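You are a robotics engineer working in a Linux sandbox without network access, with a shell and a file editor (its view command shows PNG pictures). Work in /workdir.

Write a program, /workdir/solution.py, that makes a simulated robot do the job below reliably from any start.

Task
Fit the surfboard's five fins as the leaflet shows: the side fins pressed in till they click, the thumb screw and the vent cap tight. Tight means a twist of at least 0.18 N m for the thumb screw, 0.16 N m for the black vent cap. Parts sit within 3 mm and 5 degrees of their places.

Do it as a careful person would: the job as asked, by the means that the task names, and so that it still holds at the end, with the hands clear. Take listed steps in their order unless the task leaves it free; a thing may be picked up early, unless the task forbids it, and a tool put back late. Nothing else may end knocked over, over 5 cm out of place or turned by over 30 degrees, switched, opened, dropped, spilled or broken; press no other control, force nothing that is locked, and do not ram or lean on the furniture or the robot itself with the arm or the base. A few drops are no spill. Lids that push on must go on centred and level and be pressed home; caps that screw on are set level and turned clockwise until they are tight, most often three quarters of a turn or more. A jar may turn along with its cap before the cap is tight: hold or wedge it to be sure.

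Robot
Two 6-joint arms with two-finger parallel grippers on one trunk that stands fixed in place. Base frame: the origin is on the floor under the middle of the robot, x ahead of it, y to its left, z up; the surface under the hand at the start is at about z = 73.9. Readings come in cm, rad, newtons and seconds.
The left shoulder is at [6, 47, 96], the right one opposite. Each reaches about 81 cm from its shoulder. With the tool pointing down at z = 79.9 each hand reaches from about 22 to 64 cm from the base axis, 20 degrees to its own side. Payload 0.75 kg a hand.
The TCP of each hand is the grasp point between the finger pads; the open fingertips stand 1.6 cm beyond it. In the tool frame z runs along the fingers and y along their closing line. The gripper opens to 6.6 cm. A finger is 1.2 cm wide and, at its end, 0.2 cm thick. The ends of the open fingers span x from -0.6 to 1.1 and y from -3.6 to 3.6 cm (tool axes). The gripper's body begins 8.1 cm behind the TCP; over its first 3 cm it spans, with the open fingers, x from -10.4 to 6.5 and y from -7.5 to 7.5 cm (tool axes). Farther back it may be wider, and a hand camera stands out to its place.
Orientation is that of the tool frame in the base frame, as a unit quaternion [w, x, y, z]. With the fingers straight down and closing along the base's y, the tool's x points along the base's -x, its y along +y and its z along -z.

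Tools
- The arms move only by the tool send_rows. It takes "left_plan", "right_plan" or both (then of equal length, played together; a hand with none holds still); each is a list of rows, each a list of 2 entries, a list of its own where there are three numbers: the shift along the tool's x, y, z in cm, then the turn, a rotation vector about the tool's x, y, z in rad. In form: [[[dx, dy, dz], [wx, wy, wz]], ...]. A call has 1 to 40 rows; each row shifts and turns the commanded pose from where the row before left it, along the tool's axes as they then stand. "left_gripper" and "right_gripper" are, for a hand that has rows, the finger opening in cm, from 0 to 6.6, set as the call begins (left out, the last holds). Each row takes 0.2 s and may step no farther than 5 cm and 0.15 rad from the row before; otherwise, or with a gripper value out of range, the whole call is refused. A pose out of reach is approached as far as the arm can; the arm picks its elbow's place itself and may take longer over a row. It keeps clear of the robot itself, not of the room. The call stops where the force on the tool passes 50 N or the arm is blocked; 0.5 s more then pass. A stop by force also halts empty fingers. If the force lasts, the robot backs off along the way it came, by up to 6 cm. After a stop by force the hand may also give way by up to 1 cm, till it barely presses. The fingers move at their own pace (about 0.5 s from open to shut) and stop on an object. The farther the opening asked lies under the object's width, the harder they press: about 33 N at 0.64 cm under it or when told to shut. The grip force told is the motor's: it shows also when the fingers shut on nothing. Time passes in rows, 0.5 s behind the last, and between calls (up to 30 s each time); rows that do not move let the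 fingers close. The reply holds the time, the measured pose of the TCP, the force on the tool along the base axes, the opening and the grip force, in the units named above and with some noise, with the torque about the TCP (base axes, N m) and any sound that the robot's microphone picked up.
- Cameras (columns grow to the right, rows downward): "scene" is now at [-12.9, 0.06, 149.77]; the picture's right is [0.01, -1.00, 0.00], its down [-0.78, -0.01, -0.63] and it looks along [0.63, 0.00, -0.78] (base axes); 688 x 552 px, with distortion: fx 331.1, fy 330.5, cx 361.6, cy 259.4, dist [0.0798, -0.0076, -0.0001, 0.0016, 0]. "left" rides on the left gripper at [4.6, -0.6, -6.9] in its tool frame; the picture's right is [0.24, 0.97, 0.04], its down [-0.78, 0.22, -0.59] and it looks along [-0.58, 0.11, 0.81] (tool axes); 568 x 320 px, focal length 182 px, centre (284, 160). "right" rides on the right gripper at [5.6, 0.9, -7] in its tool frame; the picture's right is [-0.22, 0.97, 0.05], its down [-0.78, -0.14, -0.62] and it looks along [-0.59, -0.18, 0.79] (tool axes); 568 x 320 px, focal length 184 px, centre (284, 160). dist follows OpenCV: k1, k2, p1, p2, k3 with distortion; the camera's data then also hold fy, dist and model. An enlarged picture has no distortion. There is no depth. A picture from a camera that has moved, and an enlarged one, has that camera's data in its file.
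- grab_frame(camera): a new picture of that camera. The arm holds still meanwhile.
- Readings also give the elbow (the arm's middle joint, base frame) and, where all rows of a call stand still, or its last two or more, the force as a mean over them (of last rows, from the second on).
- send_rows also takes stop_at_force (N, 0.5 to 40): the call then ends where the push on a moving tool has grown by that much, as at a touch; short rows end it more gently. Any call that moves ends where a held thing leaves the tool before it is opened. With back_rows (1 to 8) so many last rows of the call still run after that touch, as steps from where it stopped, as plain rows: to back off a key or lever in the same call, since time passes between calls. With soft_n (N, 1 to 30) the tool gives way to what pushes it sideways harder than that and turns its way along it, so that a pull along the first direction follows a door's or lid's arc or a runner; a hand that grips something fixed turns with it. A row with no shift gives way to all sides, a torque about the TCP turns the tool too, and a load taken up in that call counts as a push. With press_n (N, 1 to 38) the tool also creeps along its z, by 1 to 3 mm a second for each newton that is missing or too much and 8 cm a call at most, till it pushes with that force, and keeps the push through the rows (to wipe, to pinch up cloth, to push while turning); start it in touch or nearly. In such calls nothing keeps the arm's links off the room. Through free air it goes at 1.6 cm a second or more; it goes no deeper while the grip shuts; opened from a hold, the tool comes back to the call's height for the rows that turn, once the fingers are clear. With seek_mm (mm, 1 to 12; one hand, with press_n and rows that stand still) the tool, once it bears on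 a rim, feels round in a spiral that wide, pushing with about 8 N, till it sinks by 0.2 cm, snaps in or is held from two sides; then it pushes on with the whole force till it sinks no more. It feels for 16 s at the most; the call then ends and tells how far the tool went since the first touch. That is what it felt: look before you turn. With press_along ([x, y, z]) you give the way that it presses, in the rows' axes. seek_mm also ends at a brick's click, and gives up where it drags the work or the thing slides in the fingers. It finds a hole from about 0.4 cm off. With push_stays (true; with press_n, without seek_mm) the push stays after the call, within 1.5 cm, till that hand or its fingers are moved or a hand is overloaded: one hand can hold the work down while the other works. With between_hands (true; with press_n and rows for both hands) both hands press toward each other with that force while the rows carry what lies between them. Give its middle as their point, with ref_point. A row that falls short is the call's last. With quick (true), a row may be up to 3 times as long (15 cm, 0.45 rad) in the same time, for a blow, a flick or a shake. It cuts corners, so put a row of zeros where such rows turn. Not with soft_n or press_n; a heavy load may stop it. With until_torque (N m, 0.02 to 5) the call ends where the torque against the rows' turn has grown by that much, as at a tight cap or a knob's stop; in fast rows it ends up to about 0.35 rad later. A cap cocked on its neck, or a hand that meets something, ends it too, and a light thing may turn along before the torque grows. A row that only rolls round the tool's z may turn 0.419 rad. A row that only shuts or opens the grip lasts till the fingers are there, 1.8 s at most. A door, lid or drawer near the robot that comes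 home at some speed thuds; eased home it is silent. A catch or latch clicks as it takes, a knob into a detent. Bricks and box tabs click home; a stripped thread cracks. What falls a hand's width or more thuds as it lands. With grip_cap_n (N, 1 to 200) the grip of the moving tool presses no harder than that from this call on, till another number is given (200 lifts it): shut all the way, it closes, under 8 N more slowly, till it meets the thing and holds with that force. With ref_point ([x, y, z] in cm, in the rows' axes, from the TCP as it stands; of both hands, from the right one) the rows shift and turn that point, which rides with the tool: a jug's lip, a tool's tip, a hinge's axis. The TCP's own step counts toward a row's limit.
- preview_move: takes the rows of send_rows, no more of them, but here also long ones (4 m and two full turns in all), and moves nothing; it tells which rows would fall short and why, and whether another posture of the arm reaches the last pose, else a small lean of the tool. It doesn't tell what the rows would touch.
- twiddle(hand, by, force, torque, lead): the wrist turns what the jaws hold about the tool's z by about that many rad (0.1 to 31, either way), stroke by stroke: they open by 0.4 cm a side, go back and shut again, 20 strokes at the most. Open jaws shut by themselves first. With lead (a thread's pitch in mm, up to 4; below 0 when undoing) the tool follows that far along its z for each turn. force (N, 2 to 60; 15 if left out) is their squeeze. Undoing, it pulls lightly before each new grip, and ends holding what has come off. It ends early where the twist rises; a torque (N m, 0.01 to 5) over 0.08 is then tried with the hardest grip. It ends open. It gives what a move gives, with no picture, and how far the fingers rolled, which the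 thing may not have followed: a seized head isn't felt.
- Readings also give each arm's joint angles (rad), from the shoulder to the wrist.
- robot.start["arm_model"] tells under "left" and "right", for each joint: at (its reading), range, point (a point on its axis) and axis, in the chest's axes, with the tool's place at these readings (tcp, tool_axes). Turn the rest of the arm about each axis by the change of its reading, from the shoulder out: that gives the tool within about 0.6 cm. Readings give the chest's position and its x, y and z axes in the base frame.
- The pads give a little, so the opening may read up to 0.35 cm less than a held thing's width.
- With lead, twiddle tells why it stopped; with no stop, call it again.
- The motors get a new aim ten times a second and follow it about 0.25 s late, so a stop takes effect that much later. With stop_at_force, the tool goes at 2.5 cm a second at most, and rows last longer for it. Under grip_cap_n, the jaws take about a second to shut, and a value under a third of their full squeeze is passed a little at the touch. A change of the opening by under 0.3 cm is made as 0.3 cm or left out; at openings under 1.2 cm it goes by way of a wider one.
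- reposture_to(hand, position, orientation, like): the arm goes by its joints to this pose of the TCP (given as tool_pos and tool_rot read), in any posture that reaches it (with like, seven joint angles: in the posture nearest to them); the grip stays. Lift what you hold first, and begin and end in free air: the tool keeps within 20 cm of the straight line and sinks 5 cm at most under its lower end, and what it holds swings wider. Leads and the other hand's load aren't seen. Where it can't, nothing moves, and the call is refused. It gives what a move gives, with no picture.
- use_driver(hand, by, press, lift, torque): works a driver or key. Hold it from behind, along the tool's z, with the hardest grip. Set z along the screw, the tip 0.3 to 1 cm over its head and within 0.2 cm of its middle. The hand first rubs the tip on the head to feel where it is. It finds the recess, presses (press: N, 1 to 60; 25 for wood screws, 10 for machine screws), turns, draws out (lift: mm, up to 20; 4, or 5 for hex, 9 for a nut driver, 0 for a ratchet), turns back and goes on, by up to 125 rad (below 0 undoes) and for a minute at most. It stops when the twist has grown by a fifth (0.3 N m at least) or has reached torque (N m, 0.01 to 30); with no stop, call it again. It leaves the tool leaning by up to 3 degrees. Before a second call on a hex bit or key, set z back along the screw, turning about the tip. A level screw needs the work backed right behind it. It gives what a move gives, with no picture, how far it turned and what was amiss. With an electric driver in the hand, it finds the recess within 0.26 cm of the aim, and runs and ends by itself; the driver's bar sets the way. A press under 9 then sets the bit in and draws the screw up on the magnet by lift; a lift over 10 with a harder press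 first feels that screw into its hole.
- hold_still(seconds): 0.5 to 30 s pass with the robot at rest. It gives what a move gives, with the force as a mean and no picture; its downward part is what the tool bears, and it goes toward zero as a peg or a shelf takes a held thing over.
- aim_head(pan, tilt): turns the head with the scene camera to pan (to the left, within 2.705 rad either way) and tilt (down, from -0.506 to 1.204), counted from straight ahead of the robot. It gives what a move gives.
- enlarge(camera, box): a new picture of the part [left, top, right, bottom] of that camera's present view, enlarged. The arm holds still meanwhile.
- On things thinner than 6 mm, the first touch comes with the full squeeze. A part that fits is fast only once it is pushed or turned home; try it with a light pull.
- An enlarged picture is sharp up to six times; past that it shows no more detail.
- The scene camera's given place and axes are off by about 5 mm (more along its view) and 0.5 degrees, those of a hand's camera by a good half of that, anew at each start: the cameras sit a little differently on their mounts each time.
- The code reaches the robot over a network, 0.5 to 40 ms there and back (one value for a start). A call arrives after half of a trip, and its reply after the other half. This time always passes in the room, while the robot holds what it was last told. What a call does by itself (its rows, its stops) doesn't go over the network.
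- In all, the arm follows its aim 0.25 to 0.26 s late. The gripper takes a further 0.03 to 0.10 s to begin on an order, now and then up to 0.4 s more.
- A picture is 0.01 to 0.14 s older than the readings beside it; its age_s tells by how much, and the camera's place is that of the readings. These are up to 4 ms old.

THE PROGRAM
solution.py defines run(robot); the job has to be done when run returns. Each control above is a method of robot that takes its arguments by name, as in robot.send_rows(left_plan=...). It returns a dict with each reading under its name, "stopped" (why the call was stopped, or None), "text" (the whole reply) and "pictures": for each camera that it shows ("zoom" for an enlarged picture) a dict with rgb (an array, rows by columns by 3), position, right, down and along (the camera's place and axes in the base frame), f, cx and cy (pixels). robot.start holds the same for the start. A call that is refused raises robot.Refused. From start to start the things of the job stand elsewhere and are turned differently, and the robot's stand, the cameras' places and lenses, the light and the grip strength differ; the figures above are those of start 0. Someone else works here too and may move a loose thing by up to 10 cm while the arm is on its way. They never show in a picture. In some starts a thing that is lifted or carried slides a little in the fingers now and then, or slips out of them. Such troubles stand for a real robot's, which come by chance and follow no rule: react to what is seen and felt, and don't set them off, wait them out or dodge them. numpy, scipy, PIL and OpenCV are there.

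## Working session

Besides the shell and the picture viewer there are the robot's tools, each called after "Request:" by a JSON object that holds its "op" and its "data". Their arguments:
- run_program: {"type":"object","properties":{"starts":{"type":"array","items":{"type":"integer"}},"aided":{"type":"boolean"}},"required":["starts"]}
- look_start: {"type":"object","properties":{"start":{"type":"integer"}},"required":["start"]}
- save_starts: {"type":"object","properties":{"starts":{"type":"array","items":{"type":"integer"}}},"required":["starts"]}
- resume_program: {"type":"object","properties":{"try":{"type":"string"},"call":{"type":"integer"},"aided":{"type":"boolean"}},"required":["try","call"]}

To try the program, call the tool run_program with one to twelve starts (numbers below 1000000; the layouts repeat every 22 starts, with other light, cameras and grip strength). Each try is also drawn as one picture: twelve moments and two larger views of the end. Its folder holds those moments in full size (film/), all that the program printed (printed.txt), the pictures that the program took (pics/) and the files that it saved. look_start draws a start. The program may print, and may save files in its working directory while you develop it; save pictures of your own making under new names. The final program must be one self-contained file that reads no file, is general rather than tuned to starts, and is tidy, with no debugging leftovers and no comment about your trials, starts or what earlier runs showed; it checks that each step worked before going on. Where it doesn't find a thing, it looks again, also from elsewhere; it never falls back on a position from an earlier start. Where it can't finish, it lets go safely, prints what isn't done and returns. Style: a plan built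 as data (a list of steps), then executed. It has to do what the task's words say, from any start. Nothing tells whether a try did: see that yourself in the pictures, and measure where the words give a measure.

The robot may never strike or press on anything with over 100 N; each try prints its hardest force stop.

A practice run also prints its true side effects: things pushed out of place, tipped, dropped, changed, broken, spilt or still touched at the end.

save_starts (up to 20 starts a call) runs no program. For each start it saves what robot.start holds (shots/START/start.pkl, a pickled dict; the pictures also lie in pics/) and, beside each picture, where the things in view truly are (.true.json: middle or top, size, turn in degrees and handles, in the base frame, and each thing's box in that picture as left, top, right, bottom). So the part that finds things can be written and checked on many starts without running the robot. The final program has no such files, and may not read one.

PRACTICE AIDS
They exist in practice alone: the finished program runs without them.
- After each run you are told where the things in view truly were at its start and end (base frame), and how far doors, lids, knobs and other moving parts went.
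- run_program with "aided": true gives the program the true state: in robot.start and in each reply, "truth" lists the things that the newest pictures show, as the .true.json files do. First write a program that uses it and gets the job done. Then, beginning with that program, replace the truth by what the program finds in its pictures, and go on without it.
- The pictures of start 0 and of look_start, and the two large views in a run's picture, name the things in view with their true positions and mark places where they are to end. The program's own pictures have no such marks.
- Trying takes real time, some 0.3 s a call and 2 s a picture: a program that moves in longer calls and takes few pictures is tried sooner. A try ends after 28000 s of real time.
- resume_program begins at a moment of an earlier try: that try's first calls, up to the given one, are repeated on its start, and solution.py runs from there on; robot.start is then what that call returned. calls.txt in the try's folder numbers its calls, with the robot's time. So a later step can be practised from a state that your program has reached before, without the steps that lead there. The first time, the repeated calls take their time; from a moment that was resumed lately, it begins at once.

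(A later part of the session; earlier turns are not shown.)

```bash
cd /workdir && ls -la . src dev && cat src/10_geom.py src/20_arm.py
```

```text
.:
total 72
drwxr-xr-x  9 agent agent  4096 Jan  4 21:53 .
drwxr-xr-x 22 root  root   4096 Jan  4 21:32 ..
drwxr-xr-x  2 agent agent  4096 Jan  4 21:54 dev
drwxr-xr-x  2 agent agent  4096 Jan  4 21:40 pics
drwxr-xr-x 30 agent agent  4096 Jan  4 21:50 runs
drwxr-xr-x 24 agent agent  4096 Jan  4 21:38 shots
-rw-r--r--  1 agent agent 35732 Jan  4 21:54 solution.py
drwxr-xr-x  2 agent agent  4096 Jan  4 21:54 src
drwxr-xr-x  3 agent agent  4096 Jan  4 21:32 start0
drwxr-xr-x  2 agent agent  4096 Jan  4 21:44 survey

dev:
total 2664
drwxr-xr-x 2 agent agent    4096 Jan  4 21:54 .
drwxr-xr-x 9 agent agent    4096 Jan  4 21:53 ..
-rw-r--r-- 1 agent agent     906 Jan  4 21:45 base.py
-rw-r--r-- 1 agent agent    1677 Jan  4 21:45 board1.py
-rwxr-xr-x 1 agent agent     334 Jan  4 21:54 build.sh
-rw-r--r-- 1 agent agent 2629145 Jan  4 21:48 cal1.pkl
-rw-r--r-- 1 agent agent     981 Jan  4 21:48 cal1.py
-rw-r--r-- 1 agent agent    1752 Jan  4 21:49 cal2.py
-rw-r--r-- 1 agent agent    2986 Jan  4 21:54 dbg.py
-rw-r--r-- 1 agent agent    2372 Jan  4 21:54 e1.py
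-rw-r--r-- 1 agent agent     868 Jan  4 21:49 fr1.py
-rw-r--r-- 1 agent agent    1179 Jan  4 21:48 kin0.py
-rw-r--r-- 1 agent agent   30374 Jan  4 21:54 lib.py
-rw-r--r-- 1 agent agent     672 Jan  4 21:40 mont.py
-rw-r--r-- 1 agent agent     643 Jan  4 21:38 overview.py
-rw-r--r-- 1 agent agent     875 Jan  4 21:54 t.py
-rw-r--r-- 1 agent agent    3452 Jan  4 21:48 vis0.py
-rw-r--r-- 1 agent agent    2982 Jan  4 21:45 x_lib.py

src:
total 52
drwxr-xr-x 2 agent agent 4096 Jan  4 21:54 .
drwxr-xr-x 9 agent agent 4096 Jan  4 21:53 ..
-rw-r--r-- 1 agent agent 1650 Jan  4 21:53 10_geom.py
-rw-r--r-- 1 agent agent 9504 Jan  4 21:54 20_arm.py
-rw-r--r-- 1 agent agent 8454 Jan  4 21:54 30_picture.py
-rw-r--r-- 1 agent agent 2312 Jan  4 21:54 35_board.py
-rw-r--r-- 1 agent agent 8454 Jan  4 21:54 40_rig.py
import itertools

import cv2
import numpy as np
from scipy.optimize import least_squares
from scipy.spatial.transform import Rotation

inv, norm, rad = np.linalg.inv, np.linalg.norm, np.radians
X, Y, Z = np.eye(3)


class Trouble(Exception):
    """A step did not work."""


# ---------------------------------------------------------------- geometry

def turn(vector):
    return Rotation.from_rotvec(vector).as_matrix()


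def frame(axes=np.eye(3), place=(0, 0, 0)):
    pose = np.eye(4)
    pose[:3, :3], pose[:3, 3] = axes, place
    return pose


def carry(pose, points):
    return np.asarray(points, float) @ pose[:3, :3].T + pose[:3, 3]


def shifted(pose, by):
    return frame(pose[:3, :3], pose[:3, 3] + by)


def nudged(pose, by):
    """The pose shifted by by[:3] and turned about its own origin by by[3:]."""
    return frame(turn(by[3:]) @ pose[:3, :3], pose[:3, 3] + by[:3])


def gap(start, goal):
    """The nudge that takes start to goal."""
    spin = Rotation.from_matrix(goal[:3, :3] @ start[:3, :3].T).as_rotvec()
    return np.r_[goal[:3, 3] - start[:3, 3], spin]


def unit(vectors):
    return vectors / (norm(vectors, axis=-1, keepdims=True) + 1e-12)


def upright(place, yaw):
    return frame(turn(Z * yaw), place)


def yaw_of(pose):
    return np.arctan2(pose[1, 0], pose[0, 0])


def tilt_of(pose):
    return np.arccos(np.clip(pose[2, 2], -1, 1))


def hand_pose(place, yaw=0, lean=0, side=0):
    """Fingers down with the tool's x along yaw, then leant toward its x and y (degrees)."""
    down = np.diag([1., -1, -1])
    return frame(turn(Z * rad(yaw)) @ down @ turn(Y * rad(lean)) @ turn(-X * rad(side)), place)


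# ---------------------------------------------------------------- the arms

def about(axis, angle):
    c, s = np.cos(angle), np.sin(angle)
    i, j = (axis + 1) % 3, (axis + 2) % 3
    axes = np.eye(3)
    axes[i, i], axes[i, j], axes[j, i], axes[j, j] = c, -s, s, c
    return axes


class Arm:
    """Kinematics, calibration and motion of one arm. Poses are true ones unless called read."""

    JOINTS = [0, 1, 3, 4, 5, 6]
    PLAY = np.array([3.5, 11, 9, 5, 4.5, 4]) * 1e-3     # a command leads its joint by this
    END_MARGIN = np.array([.1, .075, .24, .12, .1, .12])
    STILL = [[0, 0, 0], [0, 0, 0]]

    def __init__(self, link, side):
        self.link, self.side = link, side
        model = link.robot.start["arm_model"][side]
        chest = np.array(link.robot.start["chest position"])
        points = np.array(model["point"])[self.JOINTS] + chest
        upper = points[2] - points[1]
        self.shoulder, self.sign = points[1], np.sign(model["axis"][0][2])
        self.upper, self.fore = norm(upper), norm(points[4] - points[2])
        self.hand = norm(model["tcp"] + chest - points[4])
        outward = about(2, self.sign * model["at"][0]) @ X
        self.crook = np.arctan2(upper @ outward, upper[2]) - model["at"][1]
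        low, high = np.array(model["range"])[self.JOINTS].T
        self.low, self.high = low + self.END_MARGIN, high - self.END_MARGIN
        self.offset, self.flex = np.zeros(6), np.zeros(6)
        self.eye = inv(self.read_pose()) @ Picture(side, link.robot.start["pictures"][side]).pose
        self.local = np.zeros(6)        # what the last look near here found amiss
        self.lead = np.zeros(6)         # commanded minus read joint angles

    def reading(self, name):
        return self.link.state[f"{self.side}_{name}"]

    def read_pose(self):
        w, x, y, z = self.reading("tool_rot")
        return frame(Rotation.from_quat([x, y, z, w]).as_matrix(), self.reading("tool_pos"))

    def joints(self):
        pose = self.read_pose()
        angles = np.array(self.reading("joint angles"))[self.JOINTS]
        weights = np.repeat([1 / .02, 1 / .0006], 3)
        slope = self.jacobian(angles) * weights[:, None]
        miss = gap(self.forward(angles), pose) * weights
        return angles + np.linalg.solve(slope.T @ slope + np.eye(6) / .001 ** 2, slope.T @ miss)

    def chain(self, q):
        """The tool's pose, and a point and the direction of each joint's axis."""
        waist = about(2, self.sign * q[0])
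        fore = waist @ about(1, q[1] + q[2])
        rolled = fore @ about(2, self.sign * q[3])
        hand = rolled @ about(1, q[4]) @ about(2, self.sign * q[5])
        elbow = self.shoulder + waist @ about(1, q[1] + self.crook) @ Z * self.upper
        wrist = elbow + fore[:, 2] * self.fore
        points = np.array([self.shoulder, self.shoulder, elbow, wrist, wrist, wrist])
        axes = np.array([self.sign * Z, waist[:, 1], waist[:, 1], self.sign * fore[:, 2],
                         rolled[:, 1], self.sign * hand[:, 2]])
        return frame(hand, wrist + hand[:, 2] * self.hand), points, axes

    def forward(self, q):
        return self.chain(q)[0]

    def jacobian(self, q):
        tool, points, axes = self.chain(q)
        return np.r_[np.cross(axes, tool[:3, 3] - points).T, axes.T]

    def weight_torques(self, q):
        """Rough torques (N m) that the links' weight puts on the joints."""
        tool, points, axes = self.chain(q)
        shoulder, elbow, wrist = points[1:4]
        middles = np.array([.3 * shoulder + .7 * elbow, .37 * elbow + .63 * wrist,
                            .48 * wrist + .52 * tool[:3, 3] - tool[:3, 0]])
        borne = np.array([[1, 1, 1]] * 2 + [[0, 1, 1]] + [[0, 0, 1]] * 3) * [.8, .73, .72]
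        moments = borne @ middles - borne.sum(1)[:, None] * points
        return .0981 * (moments[:, 0] * axes[:, 1] - moments[:, 1] * axes[:, 0])

    def inverse(self, pose):
        """Joint angles for a pose, elbow up; a pose beyond reach gives the stretched arm."""
        wrist = pose[:3, 3] - pose[:3, 2] * self.hand - self.shoulder
        heading = np.arctan2(wrist[1], wrist[0])
        cosine = (wrist @ wrist - self.upper ** 2 - self.fore ** 2) / (2 * self.upper * self.fore)
        bend = np.arccos(np.clip(cosine, -1, 1))
        slope = np.arctan2(norm(wrist[:2]), wrist[2]) - np.arctan2(
            self.fore * np.sin(bend), self.upper + self.fore * np.cos(bend))
        rest = (about(2, heading) @ about(1, slope + bend)).T @ pose[:3, :3]
        return np.array([self.sign * heading, slope - self.crook, bend + self.crook,
                         self.sign * np.arctan2(rest[1, 2], rest[0, 2]),
                         np.arccos(np.clip(rest[2, 2], -1, 1)),
                         self.sign * np.arctan2(rest[2, 1], -rest[2, 0])])

    def hidden(self, q):
        """By how much the joints truly stand beyond their readings."""
        return self.offset + self.flex * self.weight_torques(q)

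    def pose(self):
        q = self.joints()
        return nudged(self.forward(q + self.hidden(q)), self.local)

    def joints_for(self, pose):
        q = self.inverse(nudged(pose, -self.local))
        return q - self.hidden(q)

    def leeway(self, *poses):
        """The least angle left to the end of any joint at these poses; below 0 is out of reach."""
        q = np.array([self.joints_for(pose) for pose in poses])
        return min((q - self.low).min(), (self.high - q).min(), q[:, 4].min() - .15)

    def path_to(self, goal, step):
        """Joint angles row by row: along a straight line if the arm can follow one."""
        start = self.pose()
        way = gap(start, goal)
        first, last = self.joints(), np.clip(self.joints_for(goal), self.low, self.high)
        length = max(norm(way[:3]), 28 * norm(way[3:]), 14 * abs(last - first).max()) / step
        ramp = np.arange(1, np.ceil(length + 2 * min(1, length / 3)) + 1)
        pace = np.minimum(np.minimum(ramp, ramp[::-1]), 3)
        shares = np.cumsum(pace) / pace.sum()
        poses = [nudged(start, way * share) for share in shares]
        path = np.array([self.joints_for(pose) for pose in poses])
        beyond = abs(path - np.clip(path, self.low, self.high)).max()
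        if length * step > 6 and (beyond > 0 or abs(np.diff(np.r_[[first], path], axis=0)).max() > .35):
            return first + np.outer(shares, last - first)
        return np.clip(path, self.low, self.high)

    def follow(self, path, grip=None, extra=None, **options):
        """Drive through the read joint angles of path, leading each joint by its friction.

        extra gives the joints a further lead row by row, so that the tool presses."""
        last = self.joints()
        commands, lead = [last + self.lead], np.clip(self.lead, -1.5 * self.PLAY, 1.5 * self.PLAY)
        for k, q in enumerate(path):
            way = np.sign(q - last)
            moving = abs(q - last) * len(path) > .0007
            lead = np.where(moving, way * np.maximum(self.PLAY, way * lead * (len(path) < 3)), lead)
            command = q + lead + (0 if extra is None else extra[k])
            commands.append(np.clip(command, self.low - .01, self.high + .01))
            last = q
        rows = []
        for before, after in itertools.pairwise(map(self.forward, commands)):
            way = gap(before, after)
            count = int(max(norm(way[:3]) / 4.8, norm(way[3:]) / .145)) + 1
            for k in range(count):
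                axes = nudged(before, way * k / count)[:3, :3]
                rows.append((way.reshape(2, 3) @ axes / count).tolist())
        if grip is not None:
            options[f"{self.side}_gripper"] = float(grip)
        for k in range(0, len(rows), 40):
            reply = self.link.act("send_rows", **{f"{self.side}_plan": rows[k:k + 40]}, **options)
            if reply["stopped"] or "out of reach" in reply["text"]:
                self.lead = np.zeros(6)
                return False
        self.lead = commands[-1] - self.joints()
        return True

    def move(self, goal, step=3., grip=None, within=None):
        """Move through free air; with within (cm), correct till the tool is that close."""
        done = self.follow(self.path_to(goal, step), grip)
        self.lead = np.clip(self.lead, -1.5 * self.PLAY, 1.5 * self.PLAY)
        for _ in range(4 if within else 0):
            miss = gap(self.pose(), goal)
            if max(norm(miss[:3]), 6 * norm(miss[3:])) < within:
                break
            done = self.move(goal, .5)
        return done

    def grip(self, width):
        """Set the opening and tell what it comes to."""
        self.link.act("send_rows", **{f"{self.side}_plan": [self.STILL] * 4,
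                                      f"{self.side}_gripper": float(width)})
        return self.reading("width")


class Link:
    """The robot, its newest readings and the sounds it has heard."""

    def __init__(self, robot):
        self.robot, self.state, self.heard = robot, dict(robot.start), []

    def act(self, control, **arguments):
        reply = getattr(self.robot, control)(**arguments)
        self.state.update(reply)
        self.heard += [word for word in ("click", "thud", "crack") if word in reply["text"]]
        return reply

    def picture(self, camera, box=None):
        if box is None:
            return Picture(camera, self.robot.grab_frame(camera=camera)["pictures"][camera])
        return Picture(camera, self.robot.enlarge(camera=camera, box=box)["pictures"]["zoom"])
```

```bash
cd /workdir && cat src/30_picture.py src/35_board.py src/40_rig.py
```

```text
# ---------------------------------------------------------------- pictures

class Picture:
    """A picture and its camera; pose is the camera's, as told at first and corrected later."""

    def __init__(self, camera, data):
        self.camera, self.rgb = camera, np.asarray(data["rgb"], np.float32)
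        left, _, right = np.linalg.svd(np.array([data["right"], data["down"], data["along"]]).T)
        self.told = self.pose = frame(left @ right, data["position"])
        self.focal = np.array([data["f"], data.get("fy", data["f"])])
        self.centre = np.array([data["cx"], data["cy"]]) - .5
        self.dist = data.get("dist")
        self.size = np.array(self.rgb.shape[1::-1])

    def pixels(self, seen):
        """Pixels of points given in the camera's frame."""
        flat = seen[..., :2] / np.maximum(seen[..., 2:], .05)
        if self.dist is not None:
            k1, k2, p1, p2, k3 = self.dist
            square = np.minimum((flat ** 2).sum(-1, keepdims=True), 3)
            flat = (flat * (1 + square * (k1 + square * (k2 + square * k3))
                            + 2 * (flat @ [p2, p1])[..., None]) + square * [p2, p1])
        return flat * self.focal + self.centre

    def project(self, points):
        return self.pixels((points - self.pose[:3, 3]) @ self.pose[:3, :3])

    def rays(self, pixels):
        flat = (pixels - self.centre) / self.focal
        return unit(np.concatenate([flat, np.ones_like(flat[..., :1])], -1) @ self.pose[:3, :3].T)

    def slopes(self, points):
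        """How the points' pixels change as the points move: n by 2 by 3."""
        steps = self.project(points[:, None] + .01 * np.eye(3)) - self.project(points)[:, None]
        return steps.transpose(0, 2, 1) / .01

    def box_round(self, points, most=6.):
        """The box to enlarge so that it shows the points."""
        pixels = np.clip(self.project(points), 0, self.size)
        low, high = pixels.min(0), pixels.max(0)
        half = self.size / 2 * np.clip(((high - low) / self.size).max(), 1 / most, .98)
        middle = np.clip((low + high) / 2, half, self.size - half - 1)
        return [int(value) for value in (*(middle - half), *(middle + half))]

    def from_above(self, low, high, height, cell):
        """The level plane at that height as a picture whose rows run with x and columns with y."""
        xs, ys = (np.arange(a, b, cell) for a, b in zip(low, high))
        grid = np.stack(np.broadcast_arrays(xs[:, None], ys, height), -1)
        return sample(self.rgb, self.project(grid)), grid


def sample(image, pixels):
    """The image's values at the pixels; not a number outside it."""
    flat = np.clip(pixels.reshape(-1, 2), -9, 9999).astype(np.float32)
    block = np.resize(flat, (len(flat) // 1024 + 1, 1024, 2))
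    values = cv2.remap(image, block, None, cv2.INTER_LINEAR, borderValue=(np.nan,) * 4)
    return values.reshape(-1, *image.shape[2:])[:len(flat)].reshape(pixels.shape[:-1] + image.shape[2:])


def blurred(image, sigma):
    return cv2.GaussianBlur(image, (0, 0), sigma)


def find_edges(picture, points, normals, reach, fitting):
    """Seek each outline point's edge across the outline, up to reach cm away.

    fitting(inside, outside) rates the colours on both sides from 0 to 1. Gives which points
    have an edge, the edges' pixels and the directions sought in."""
    slopes, starts = picture.slopes(points), picture.project(points)
    sight = points - picture.pose[:3, 3]
    along = unit(np.einsum("nij,nj->ni", slopes, np.cross(sight, normals)))
    across = along[:, ::-1] * [1, -1]
    per_cm = np.einsum("ni,nij,nj->n", across, slopes, normals)
    across *= np.sign(per_cm)[:, None]
    span = np.clip(reach * picture.focal[0] / norm(sight, axis=1), 2, 70)
    steps = np.arange(-np.ceil(span.max()) - 5, np.ceil(span.max()) + 5.1, .5)
    lines = starts[:, None] + steps[:, None] * across[:, None]
    colours = sum(sample(picture.rgb, lines + k * along[:, None]) for k in (-1, 0, 1)) / 3
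    inside, outside = colours[:, 2:-14], colours[:, 14:-2]
    change = np.nan_to_num(norm(colours[:, 10:-6] - colours[:, 6:-10], axis=2))
    peak = (change >= np.roll(change, 1, 1)) & (change >= np.roll(change, -1, 1))
    near = np.maximum(1 - .6 * (steps[8:-8] / span[:, None]) ** 2, 0) * (abs(steps[8:-8]) <= span[:, None])
    fit = np.nan_to_num(fitting(inside, outside))
    score = peak * (fit > .3) * (change > 8) * fit * np.sqrt(change) * near
    rows, best = np.arange(len(points)), score.argmax(1)
    window = colours[rows[:, None], best[:, None] + np.arange(3, 14)]
    first, jump = window[:, :2].mean(1), window[:, -2:].mean(1) - window[:, :2].mean(1)
    share = np.einsum("nkc,nc->nk", window[:, 2:-2] - first[:, None], jump) / ((jump ** 2).sum(1) + 1)[:, None]
    fine = 1.75 - np.clip(share, -.2, 1.2).sum(1) / 2
    found = (score[rows, best] > 0) & (abs(fine) < 1.2) & (sight @ picture.pose[:3, 2] > .5)
    return found, starts + (steps[best + 8] + fine)[:, None] * across, across


class Body:
    """Something whose pose is fitted, expected near a pose with a spread (cm and rad) on its axes."""

    def __init__(self, shape, pose, spread=None):
        self.shape, self.pose, self.expected = shape, pose, pose
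        self.spread = None if spread is None else np.repeat(spread, 6 // len(spread))
        self.seen, self.doubt = {}, None


def fit_outlines(pictures, bodies, reaches, camera_spread=None):
    """Move the free bodies, and the cameras named in camera_spread, till outlines lie on edges.

    Each body's seen then holds, by camera, the share of its outline that lies on an edge, and
    doubt its pose's covariance. Gives the free cameras as bodies."""
    cameras = {p.camera: Body(None, p.pose, camera_spread[p.camera])
               for p in pictures if p.camera in (camera_spread or {})}
    free = [body for body in (*bodies, *cameras.values()) if body.spread is not None]
    column = {body: slice(6 * k, 6 * k + 6) for k, body in enumerate(free)}
    prior = np.zeros((6 * len(free),) * 2)
    for body in free:
        axes = np.kron(np.eye(2), body.expected[:3, :3])
        prior[column[body], column[body]] = axes @ np.diag(body.spread ** -2.) @ axes.T
    for reach in reaches:
        matches = []
        for picture, body in itertools.product(pictures, bodies):
            points, normals = body.shape.outline(carry(inv(body.pose), picture.pose[:3, 3]))
            found, edges, across = find_edges(picture, carry(body.pose, points), normals @ body.pose[:3, :3].T,
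                                              reach, body.shape.fitting(picture, body.pose))
            matches.append((picture, body, points[found], edges[found], across[found], len(points)))
        for attempt in range(5):
            normal = prior.copy()
            pull = prior @ np.concatenate([gap(body.pose, body.expected) for body in free])
            for body in bodies:
                body.seen = {}
            for picture, body, points, edges, across, count in matches:
                places = carry(body.pose, points)
                slope = np.einsum("ni,nij->nj", across, picture.slopes(places))
                miss = ((edges - picture.project(places)) * across).sum(1)
                per_cm = picture.focal[0] / norm(places - picture.pose[:3, 3], axis=1)
                noise = np.hypot(.4, body.shape.ROUGH * per_cm)
                tolerance = np.maximum(noise, reach * per_cm * .5 * .7 ** attempt)
                weight = .15 / noise ** 2 / (1 + (miss / tolerance / 1.5) ** 2) ** 2
                slopes = np.zeros((len(points), len(prior)))
                for mover, sign in ((body, 1), (cameras.get(picture.camera), -1)):
                    if mover in column:
                        slopes[:, column[mover]] = sign * np.c_[slope, np.cross(places - mover.pose[:3, 3], slope)]
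                normal += slopes.T @ (slopes * weight[:, None])
                pull += slopes.T @ (miss * weight)
                share = (abs(miss) < 2.5 * noise).sum() / count
                body.seen[picture.camera] = max(share, body.seen.get(picture.camera, 0))
            doubt = inv(normal)
            for body in free:
                body.pose = nudged(body.pose, (doubt @ pull)[column[body]])
                body.doubt = doubt[column[body], column[body]]
            for picture in pictures:
                if picture.camera in cameras:
                    picture.pose = cameras[picture.camera].pose
    return cameras


# ---------------------------------------------------------------- the things' shapes
# Measures are in cm at size 1. A thing's x points to the board's tail and its z up.

class Boxes:
    """The black boxes in the board's face; the origin is the middle of the centre fin's."""

    ROUGH = .01
    HEIGHT = 8.9        # of the face over the bench
    PLACES = {"centre": (0, 0, 12.85, 2.28), "screw": (-10.05, 0, 2.28, 1.98), "vent": (-23.6, 0, 2.77, 2.47),
              "far rear": (-4.5, 11.24, 6.48, 2.03), "near rear": (-4.5, -11.24, 6.48, 2.03),
              "far front": (-17.57, 15.05, 8.51, 2.03), "near front": (-17.57, -15.05, 8.51, 2.03)}

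    def __init__(self, size):
        points, normals = [], []
        for (x, y, length, width), sign in itertools.product(self.PLACES.values(), (1, -1)):
            for t in np.linspace(.3 - length / 2, length / 2 - .3, int(length / .35)):
                points.append((x + t, y + sign * width / 2, 0))
                normals.append(sign * Y)
            for t in np.array([-.8, -.6, -.4, .4, .6, .8]) * width / 2:
                points.append((x + sign * length / 2, y + t, 0))
                normals.append(sign * X)
        self.points, self.normals = size * np.array(points), np.array(normals)

    def outline(self, eye):
        along = np.cross(Z, self.normals)
        normals = unit(np.cross(self.points - eye, along))
        return self.points, normals * np.sign((normals * self.normals).sum(1))[:, None]

    @staticmethod
    def fitting(picture, pose):
        return lambda inside, outside: ((outside[..., 1] > 1.5 * inside[..., 1] + 15)
                                        & (outside[..., 1] > .95 * outside[..., 0])
                                        & (inside[..., 0] < 1.4 * inside[..., 2] + 12)) * 1.

    def contrast(self, picture, poses):
        """How well the boxes show, for each of the board's poses in the camera's frame."""
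        green = blurred(picture.rgb[..., 1], 1.2)
        sides = [sample(green, picture.pixels((self.points[::3] + k * self.normals[::3])
                                              @ poses[:, :3, :3].transpose(0, 2, 1) + poses[:, None, :3, 3]))
                 for k in (-.6, .6, -2.9)]
        return np.nan_to_num(np.minimum(sides[1], sides[2]) - sides[0]).clip(-10, 80).mean(1)


# ---------------------------------------------------------------- calibration

BENCH_HEIGHT = 73.9


class Rig:
    """Both arms and the head camera, calibrated against the boxes of the strapped-down board."""

    # Stations from which a hand looks at the board: yaw, lean, side, distance, x and y looked at.
    STATIONS = {
        "left": [(180, 0, 0, 27, -12, 0), (130, 10, 0, 24, -12, 0), (90, 0, 0, 25, -10, 0),
                 (180, 20, 35, 22, -8, 0), (-130, 20, 0, 20, -14, -4), (-90, 15, 0, 25, -15, -3),
                 (-90, 55, 0, 24, -7, 3), (-90, 35, -15, 19, -12, 8), (-90, 35, 0, 18, -10, -7)],
        "right": [(-130, 0, 20, 38, -5, 0), (-100, -15, 0, 34, -5, -3), (180, 25, -40, 36, -5, 0),
                  (135, 60, -25, 32, -5, 0), (95, 80, 0, 34, -5, 0), (80, 65, 10, 30, 0, 0)]}

    def __init__(self, robot):
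        self.link = Link(robot)
        self.left, self.right = Arm(self.link, "left"), Arm(self.link, "right")
        self.arms = {"left": self.left, "right": self.right}
        self.views = {side: Picture(side, robot.start["pictures"][side]) for side in self.arms}
        self.told_eyes = {side: arm.eye for side, arm in self.arms.items()}
        self.size, self.board, self.head = 1., None, None
        self.sightings, self.errors = [], np.zeros(47)

    def look(self, camera, points=None, most=6.):
        """A picture, enlarged round the points if any, with the camera's calibrated pose."""
        pose = self.head if camera == "scene" else self.arms[camera].pose() @ self.arms[camera].eye
        self.views[camera].pose = pose
        picture = self.link.picture(camera, None if points is None else self.views[camera].box_round(points, most))
        picture.pose = pose
        return picture

    def park(self, arm):
        """Take the hand up and out of the head camera's view of the work."""
        arm.local = np.zeros(6)
        if arm.pose()[2, 3] < BENCH_HEIGHT + 29:
            now = arm.pose()
            arm.move(self.reachable(arm, shifted(now, Z * (BENCH_HEIGHT + 31 - now[2, 3]))))
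        arm.move(hand_pose(arm.shoulder + [24, 6, 12], 180))

    @staticmethod
    def reachable(arm, pose, leeway=.1):
        """The pose, drawn toward the shoulder as far as is needed to reach it."""
        inward = unit((arm.shoulder - pose[:3, 3] + arm.hand * pose[:3, 2]) * [1, 1, 0])
        nearer = (shifted(pose, inward * by) for by in np.arange(0, 25, .5))
        return next((each for each in nearer if arm.leeway(each) > leeway), pose)

    def find_board(self):
        for arm in self.arms.values():
            self.park(arm)
        for pan, tilt in ((.1, .85), (.4, .8), (-.2, .8)):
            self.link.act("aim_head", pan=pan, tilt=tilt)
            view = self.views["scene"] = self.link.picture("scene")
            self.head = view.told
            self.size, self.board = self.search_board(view)
            boxes = Boxes(self.size)
            picture = self.look("scene", carry(self.board, 1.15 * boxes.points + X))
            board = Body(boxes, self.board, (2, 2, 4, .01, .01, .1))
            fit_outlines([picture], [board], (1, .7, .4, .2))
            if board.seen["scene"] > .6:
                self.sight("scene", [picture], board.pose)
                self.first_board, self.first_size = self.board, self.size
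                return self.adjust()
        raise Trouble("the board's fin boxes are not to be seen")

    @staticmethod
    def search_board(view, cell=.35):
        """Match the boxes' pattern against the dark marks in a view from above."""
        height = BENCH_HEIGHT + Boxes.HEIGHT
        plan, grid = view.from_above((15, -25), (90, 80), height, cell)
        green = np.nan_to_num(plan[..., 1])
        dark = cv2.morphologyEx(green, cv2.MORPH_BLACKHAT, np.ones((13, 13)))
        span = np.arange(-66, 67) * cell
        offsets = np.stack(np.broadcast_arrays(span[:, None], span, 0.), -1)
        best = (-1,)
        for size, yaw in itertools.product(np.arange(.86, 1.15, .025), rad(np.arange(-120, -59, 2))):
            spots = offsets @ turn(Z * yaw) / size - 9 * X
            pattern = sum((abs(spots[..., 0] - x) < length / 2) & (abs(spots[..., 1] - y) < width / 2)
                          for x, y, length, width in Boxes.PLACES.values())
            _, score, _, (column, row) = cv2.minMaxLoc(
                cv2.matchTemplate(dark, pattern.astype(np.float32), cv2.TM_CCOEFF_NORMED))
            if score > best[0]:
                best = score, size, upright(grid[row + 66, column + 66], yaw) @ frame(place=9 * size * X)
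        return best[1:]

    def sight(self, camera, pictures, board_pose):
        """Note where the pictures put their camera against the board, if they show enough of it."""
        board = Body(Boxes(self.size), board_pose)
        eye = fit_outlines(pictures, [board], (.8, .5, .25, .12), {camera: (3, .1)})[camera]
        if board.seen[camera] < .3:
            return False
        pose = inv(board_pose) @ eye.pose
        pose[:3, 3] /= self.size
        doubt = eye.doubt + np.diag(np.repeat([.04, .002], 3) ** 2)
        joints = self.arms[camera].joints() if camera in self.arms else None
        self.sightings.append((camera, joints, pose, np.linalg.cholesky(inv(doubt)).T))
        return True

    def adjust(self):
        """Fit the board's pose and size and the errors of cameras and joints to all sightings."""
        per_arm = np.r_[.015, .015, .015, .05, .05, .05, 1e-5, .001, .002, .015, .015, 1e-5, [.2] * 3, [.003] * 3]
        spread = np.r_[5, 5, 5, .2, .1, .3, .3, .5, [.005] * 3, per_arm, per_arm]

        def take(errors):
            values = errors * spread
            self.board = nudged(self.first_board, np.r_[values[:3], 0, 0, values[3]])
            self.size = self.first_size * (1 + values[4])
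            self.head = self.views["scene"].told @ nudged(frame(), values[5:11])
            for (side, arm), own in zip(self.arms.items(), values[11:].reshape(2, 3, 6)):
                arm.offset, arm.flex, arm.eye = own[0], own[1], nudged(self.told_eyes[side], own[2])

        def misfit(errors):
            take(errors)
            misses = [errors, [(self.bench - BENCH_HEIGHT) / .8]]
            for camera, joints, pose, weights in self.sightings:
                arm = self.arms.get(camera)
                expected = arm.forward(joints + arm.hidden(joints)) @ arm.eye if arm else self.head
                miss = weights @ gap(expected, self.board @ frame(pose[:3, :3], pose[:3, 3] * self.size))
                misses.append(miss / (1 + miss @ miss / 25) ** .3)
            return np.concatenate(misses)

        self.errors = least_squares(misfit, self.errors, ftol=1e-4, max_nfev=25).x
        take(self.errors)

    @property
    def bench(self):
        return self.board[2, 3] - Boxes.HEIGHT * self.size

    def calibrate(self, side):
        """Look at the board from several stations and learn how the arm's readings are off."""
        arm, count = self.arms[side], 0
        for yaw, lean, aside, distance, x, y in self.STATIONS[side]:
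            pose = hand_pose(np.zeros(3), yaw, lean, aside)
            seen = carry(pose, arm.eye[:3, 3] + distance * unit(np.array([-.3, 0, .95])))
            pose = self.reachable(arm, shifted(pose, carry(self.board, [x, y, 0]) - seen), .15)
            if arm.leeway(pose) < .1:
                continue
            arm.move(pose, grip=6.6)
            if self.sight_board(arm):
                count += 1
                if count in (1, 3):
                    self.adjust()
        if count < 4:
            raise Trouble(f"the {side} hand's camera does not find the board")
        self.adjust()
        self.park(arm)

    def sight_board(self, arm):
        boxes, picture = Boxes(self.size), self.look(arm.side)
        swings = rad(list(itertools.product(np.arange(-11, 11.1, 1), np.arange(-11, 11.1, 1), np.arange(-8, 9, 2))))
        turned = np.tile(np.eye(4), (len(swings), 1, 1))
        turned[:, :3, :3] = turn(swings)
        best = turned[boxes.contrast(picture, turned @ inv(picture.pose) @ self.board).argmax()]
        picture.pose = picture.pose @ inv(best)
        pictures = [picture]
        box = picture.box_round(carry(self.board, 1.1 * boxes.points + X))
        if box[2] - box[0] < .8 * picture.size[0]:
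            pictures.append(self.link.picture(arm.side, box))
            pictures[1].pose = picture.pose
        return self.sight(arm.side, pictures, self.board)
```

```bash
cd /workdir && cat dev/build.sh dev/dbg.py dev/e1.py dev/t.py dev/base.py dev/mont.py
```

```text
#!/bin/bash
# build.sh [experiment.py]  -> dev build ;  build.sh final -> clean build
cd /workdir
if [ "$1" = final ]; then cat src/[0-9]*.py > solution.py
else (cat src/[0-9]*.py; [ -n "$1" ] && cat "$1"; cat dev/dbg.py) > solution.py; fi
(cat src/[0-9]*.py) > dev/lib.py
python -c "import ast;ast.parse(open('solution.py').read())"


# ================= development only
import pickle as _pk, time as _time, os as _os, traceback as _tb
np.set_printoptions(precision=2, suppress=True, linewidth=250)
_out = None
def dbg(*a):
    global _out
    if _out is None: _out = open('out.txt', 'w')
    print(' '.join(' '.join(('%.2f' % x) if isinstance(x, float) else str(x) for x in a).split()), file=_out, flush=True)
def g6(v): return str(np.asarray(v[:3])) + str(np.degrees(v[3:]).round(1))
def p6(M): return str(M[:3, 3]) + str(Rotation.from_matrix(M[:3, :3]).as_euler('ZYX', True).round(1))
class Spy:
    def __init__(s, robot):
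        s._r = robot; s.start = robot.start; s.Refused = robot.Refused; s.n = 0; s.truth = robot.start.get('truth'); s.log = []
    def __getattr__(s, name):
        def call(**kw):
            r = getattr(s._r, name)(**kw); s.n += 1
            if r.get('truth') is not None: s.truth = r['truth']
            k = dict(r); k['pictures'] = {c: {a: (cv2.imencode('.jpg', b, [cv2.IMWRITE_JPEG_QUALITY, 97, cv2.IMWRITE_JPEG_SAMPLING_FACTOR, cv2.IMWRITE_JPEG_SAMPLING_FACTOR_444])[1] if a == 'rgb' else b) for a, b in p.items()} for c, p in r.get('pictures', {}).items()}
            s.log.append((name, kw, k))
            if name not in ('grab_frame', 'enlarge'):
                extra = [l for l in r['text'].split('\n') if not l.startswith(('left_', 'right_', 'chest', 'head', 'clock', 'left joints', 'right joints'))]
                if extra: dbg('   #%d' % s.n, name, extra)
            return r
        return call
SPY = None
_fit = fit_outlines
_fits = []
def fit_outlines(pictures, bodies, reaches, camera_spread=None):
    before = [p.pose for p in pictures]; start = [b.pose for b in bodies]
    cams = _fit(pictures, bodies, reaches, camera_spread)
    if SPY: _fits.append(dict(n=SPY.n, pics=[(p.n, p.camera, b, p.pose) for p, b in zip(pictures, before)], reaches=reaches, cs=camera_spread,
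        bodies=[(type(b.shape).__name__, getattr(b.shape, 'name', None), getattr(b.shape, 'size', None), s0, b.pose, b.spread, dict(b.seen)) for b, s0 in zip(bodies, start)]))
    return cams
_pi = Picture.__init__
def _pinit(s, camera, data): _pi(s, camera, data); s.n = SPY.n if SPY else 0
Picture.__init__ = _pinit
_bi = Boxes.__init__
def _binit(s, size): _bi(s, size); s.size = size
Boxes.__init__ = _binit
def st(arm, tag=''):
    dbg('#%d' % SPY.n, tag, arm.side[0], arm.pose()[:3, 3], 'lead', (arm.lead * 1e3).round().astype(int), 'F', arm.reading('contact_force'), 'T', arm.reading('ft_torque'), 'w', arm.reading('width'), arm.reading('finger_force'))
def tr(name):
    return [(t['centre'], t.get('yaw'), t.get('tilt'), t['foot_top_z']) for t in (SPY.truth or []) if name in t['name']]
_run = run
def run(robot):
    global SPY
    SPY = Spy(robot)
    try: _run(SPY)
    except Exception: dbg(_tb.format_exc()); print(_tb.format_exc()[-600:])
    finally:
        dbg('cpu', _time.process_time()); _pk.dump(dict(start=robot.start, log=SPY.log, fits=_fits), open('log.pkl', 'wb'))
def show_cal(r):
    dbg('size',round(r.size,4)*100,'board',p6(r.board),'bench',r.bench,'head',r.errors[5:11])
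    for s,a in r.arms.items(): dbg(s,'off',np.degrees(a.offset),'flex',np.degrees(a.flex),'eye',g6(gap(r.told_eyes[s],a.eye)))
    for camera,joints,pose,w in r.sightings:
        arm=r.arms.get(camera); e=arm.forward(joints+arm.hidden(joints))@arm.eye if arm else r.head
        m=gap(e,r.board@frame(pose[:3,:3],pose[:3,3]*r.size)); dbg('  res',camera,g6(m),norm(w@m))
def run(robot):
    r=Rig(robot); r.find_board(); r.calibrate('left'); r.calibrate('right'); show_cal(r)
    TT=robot.start['truth']; T={t['name']:t for t in TT}; a=r.right
    def zoom(c,w): return r.look('scene',np.array(c)+w*np.r_[np.eye(3),-np.eye(3)])
    keep=[]
    for t in (TT[0],TT[4],TT[2]):
        c=np.array(t['centre']); y=rad(t['yaw']); ex=np.array([np.cos(y),np.sin(y),0])
        G=hand_pose(c+ex*(t['size'][0]/2-2.)+[0,0,t['size'][2]/2-1.3],t['yaw']+180,50); back=-G[:3,2]*4
        dbg(a.leeway(G),a.joints_for(G))
        a.move(r.reachable(a,shifted(G,back+12*Z)),grip=3.5); a.move(shifted(G,back),within=.1); a.move(G,1,within=.08); dbg(g6(gap(a.pose(),G))); st(a,'at'); r.look('right'); zoom(c,8)
        a.grip(0); st(a,'held'); a.move(shifted(G,4*Z),.6); st(a,'lift'); a.move(r.reachable(a,shifted(G,14*Z)))
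        cl=carry(inv(G),c)
        for P in (hand_pose([27,-3,114],90,50),hand_pose([27,-3,114],90,60,-40),hand_pose([27,-3,114],90,60,30),hand_pose([27,-3,114],50,60,0),hand_pose([27,-3,114],140,60,0)):
            a.move(r.reachable(a,P)); p=zoom(carry(a.pose(),cl),t['size'][0]/2+1); keep.append((t,G,a.pose(),p.n,p.pose,tr(t['name'])))
        p=r.look('right'); keep.append((t,G,a.pose(),p.n,p.pose,None))
        a.move(r.reachable(a,shifted(G,14*Z))); a.move(shifted(G,3*Z),within=.08); a.move(G,.4); st(a,'back'); dbg(g6(gap(a.pose(),G))); a.grip(3.5); a.move(shifted(G,back),1); a.move(r.reachable(a,shifted(G,back+12*Z)))
    import pickle; pickle.dump((keep,r.size,r.board,r.head),open('keep.pkl','wb'))
    t=T['screw holder']; c=np.array(t['centre']); G=hand_pose(c+1.0*Z,t['yaw']+270)
    a.move(shifted(G,22*Z),grip=6.6); a.move(shifted(G,6*Z),within=.1); r.look('right'); a.move(G,1,within=.1); a.grip(0); st(a,'holder'); r.look('right'); zoom(c,8)
    a.move(shifted(G,3*Z),.5); st(a,'lift'); r.look('right'); zoom(c,8); dbg(tr('holder'))
from lib import *
import pickle
np.set_printoptions(precision=3,suppress=True,linewidth=200)
class R: start=pickle.load(open('../shots/3/start.pkl','rb'))
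r=Rig(R); r.board=upright([51,16,82.7],rad(-90))
for s,a in r.arms.items():
    print(a.joints(),a.inverse(a.read_pose()),gap(a.pose(),a.read_pose()),a.crook,a.upper,a.fore,a.hand,a.weight_torques(a.joints()))
    for yaw, lean, aside, distance, x, y in r.STATIONS[s]:
        pose = hand_pose(np.zeros(3), yaw, lean, aside)
        seen = carry(pose, a.eye[:3, 3] + distance * unit(np.array([-.3, 0, .95])))
        p0=shifted(pose, carry(r.board, [x, y, 0]) - seen); pose = r.reachable(a,p0, .15)
        print(p0[:3,3].round(0),pose[:3,3].round(0),a.joints_for(pose).round(2),round(a.leeway(pose),2),'low',carry(pose,[[-10.4,0,-8.1],[0,7.5,-8.1],[0,-7.5,-8.1],[0,3.6,1.6],[0,-3.6,1.6],[7,0,-6]])[:,2].min().round(0))
import numpy as np, cv2, pickle, json, glob
from scipy.spatial.transform import Rotation as Rot
from scipy.optimize import least_squares
np.set_printoptions(precision=2,suppress=True,linewidth=200)
def axes(c): return np.array([c['right'],c['down'],c['along']])
def proj(c,P):
    q=(np.asarray(P,float)-c['position'])@axes(c).T
    return q[...,:2]/q[...,2:]*c['f']+[c['cx'],c['cy']]
def rays(c,uv):
    uv=np.asarray(uv,float); n=(uv-[c['cx'],c['cy']])/c['f']
    return np.concatenate([n,np.ones(n.shape[:-1]+(1,))],-1)@axes(c)
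def hit(c,uv,p0,n=(0,0,1)):
    d=rays(c,uv); n=np.array(n,float); t=((np.array(p0)-c['position'])@n)/(d@n)
    return c['position']+d*t[...,None]
def survey(s):
    L=pickle.load(open(f'/workdir/survey/{s}/log.pkl','rb'))
    T={}
    for t in L[0]['truth']: T.setdefault(t['name'],[]).append(t)
    pics=[list(r['pictures'].values())[0] for r in L[3:]]
    return T,pics,L
import sys,cv2,numpy as np
# mont.py out cols scale files...
out,cols,sc=sys.argv[1],int(sys.argv[2]),float(sys.argv[3])
ims=[]
for f in sys.argv[4:]:
    im=cv2.imread(f); im=cv2.resize(im,None,fx=sc,fy=sc,interpolation=cv2.INTER_AREA if sc<1 else cv2.INTER_CUBIC)
    p=f.split('/'); lab=(p[1][:16]+' ' if p[0]=='runs' else '')+p[-1][:-4]
    cv2.putText(im,lab,(3,12),0,0.4,(255,0,255),1); ims.append(im)
H=max(i.shape[0] for i in ims);W=max(i.shape[1] for i in ims)
ims=[cv2.copyMakeBorder(i,0,H-i.shape[0],0,W-i.shape[1],0) for i in ims]
while len(ims)%cols: ims.append(ims[0]*0)
cv2.imwrite(out,np.vstack([np.hstack(ims[i:i+cols]) for i in range(0,len(ims),cols)]))
```

View /workdir/start0/pics/000_scene.png

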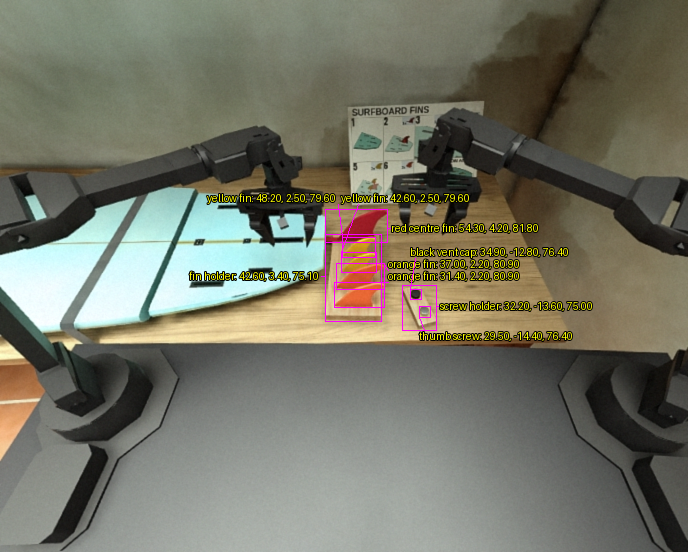

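```bash
cd /workdir && ls survey/3 survey/3/pics 2>/dev/null; ls runs | tail -30; ls pics
```

```text
survey/3:
calls.txt
film
film.png
log.pkl
pics
printed.txt
solution.py

survey/3/pics:
000_left.json
000_left.png
000_right.json
000_right.png
000_scene.json
000_scene.png
004_scene.json
004_scene.png
005_zoom.json
005_zoom.png
006_zoom.json
006_zoom.png
007_zoom.json
007_zoom.png
008_zoom.json
008_zoom.png
009_zoom.json
009_zoom.png
010_zoom.json
010_zoom.png
011_zoom.json
011_zoom.png
012_zoom.json
012_zoom.png
013_zoom.json
013_zoom.png
014_zoom.json
014_zoom.png
002_start1
004_start0
005_start0
005_start1
005_start10
005_start2
005_start3
005_start4
005_start5
005_start6
005_start7
005_start8
005_start9
006_start11
006_start12
006_start13
006_start14
006_start15
006_start16
006_start17
006_start18
006_start19
006_start20
006_start21
007_start0
007_start13
007_start6
008_start3
a.png
b.png
ov0.png
ov1.png
```

```bash
cd /workdir && python dev/mont.py pics/a.png 3 0.75 survey/3/pics/00[4-9]_*.png survey/3/pics/01[0-2]_*.png
```

```text
(no output)
```

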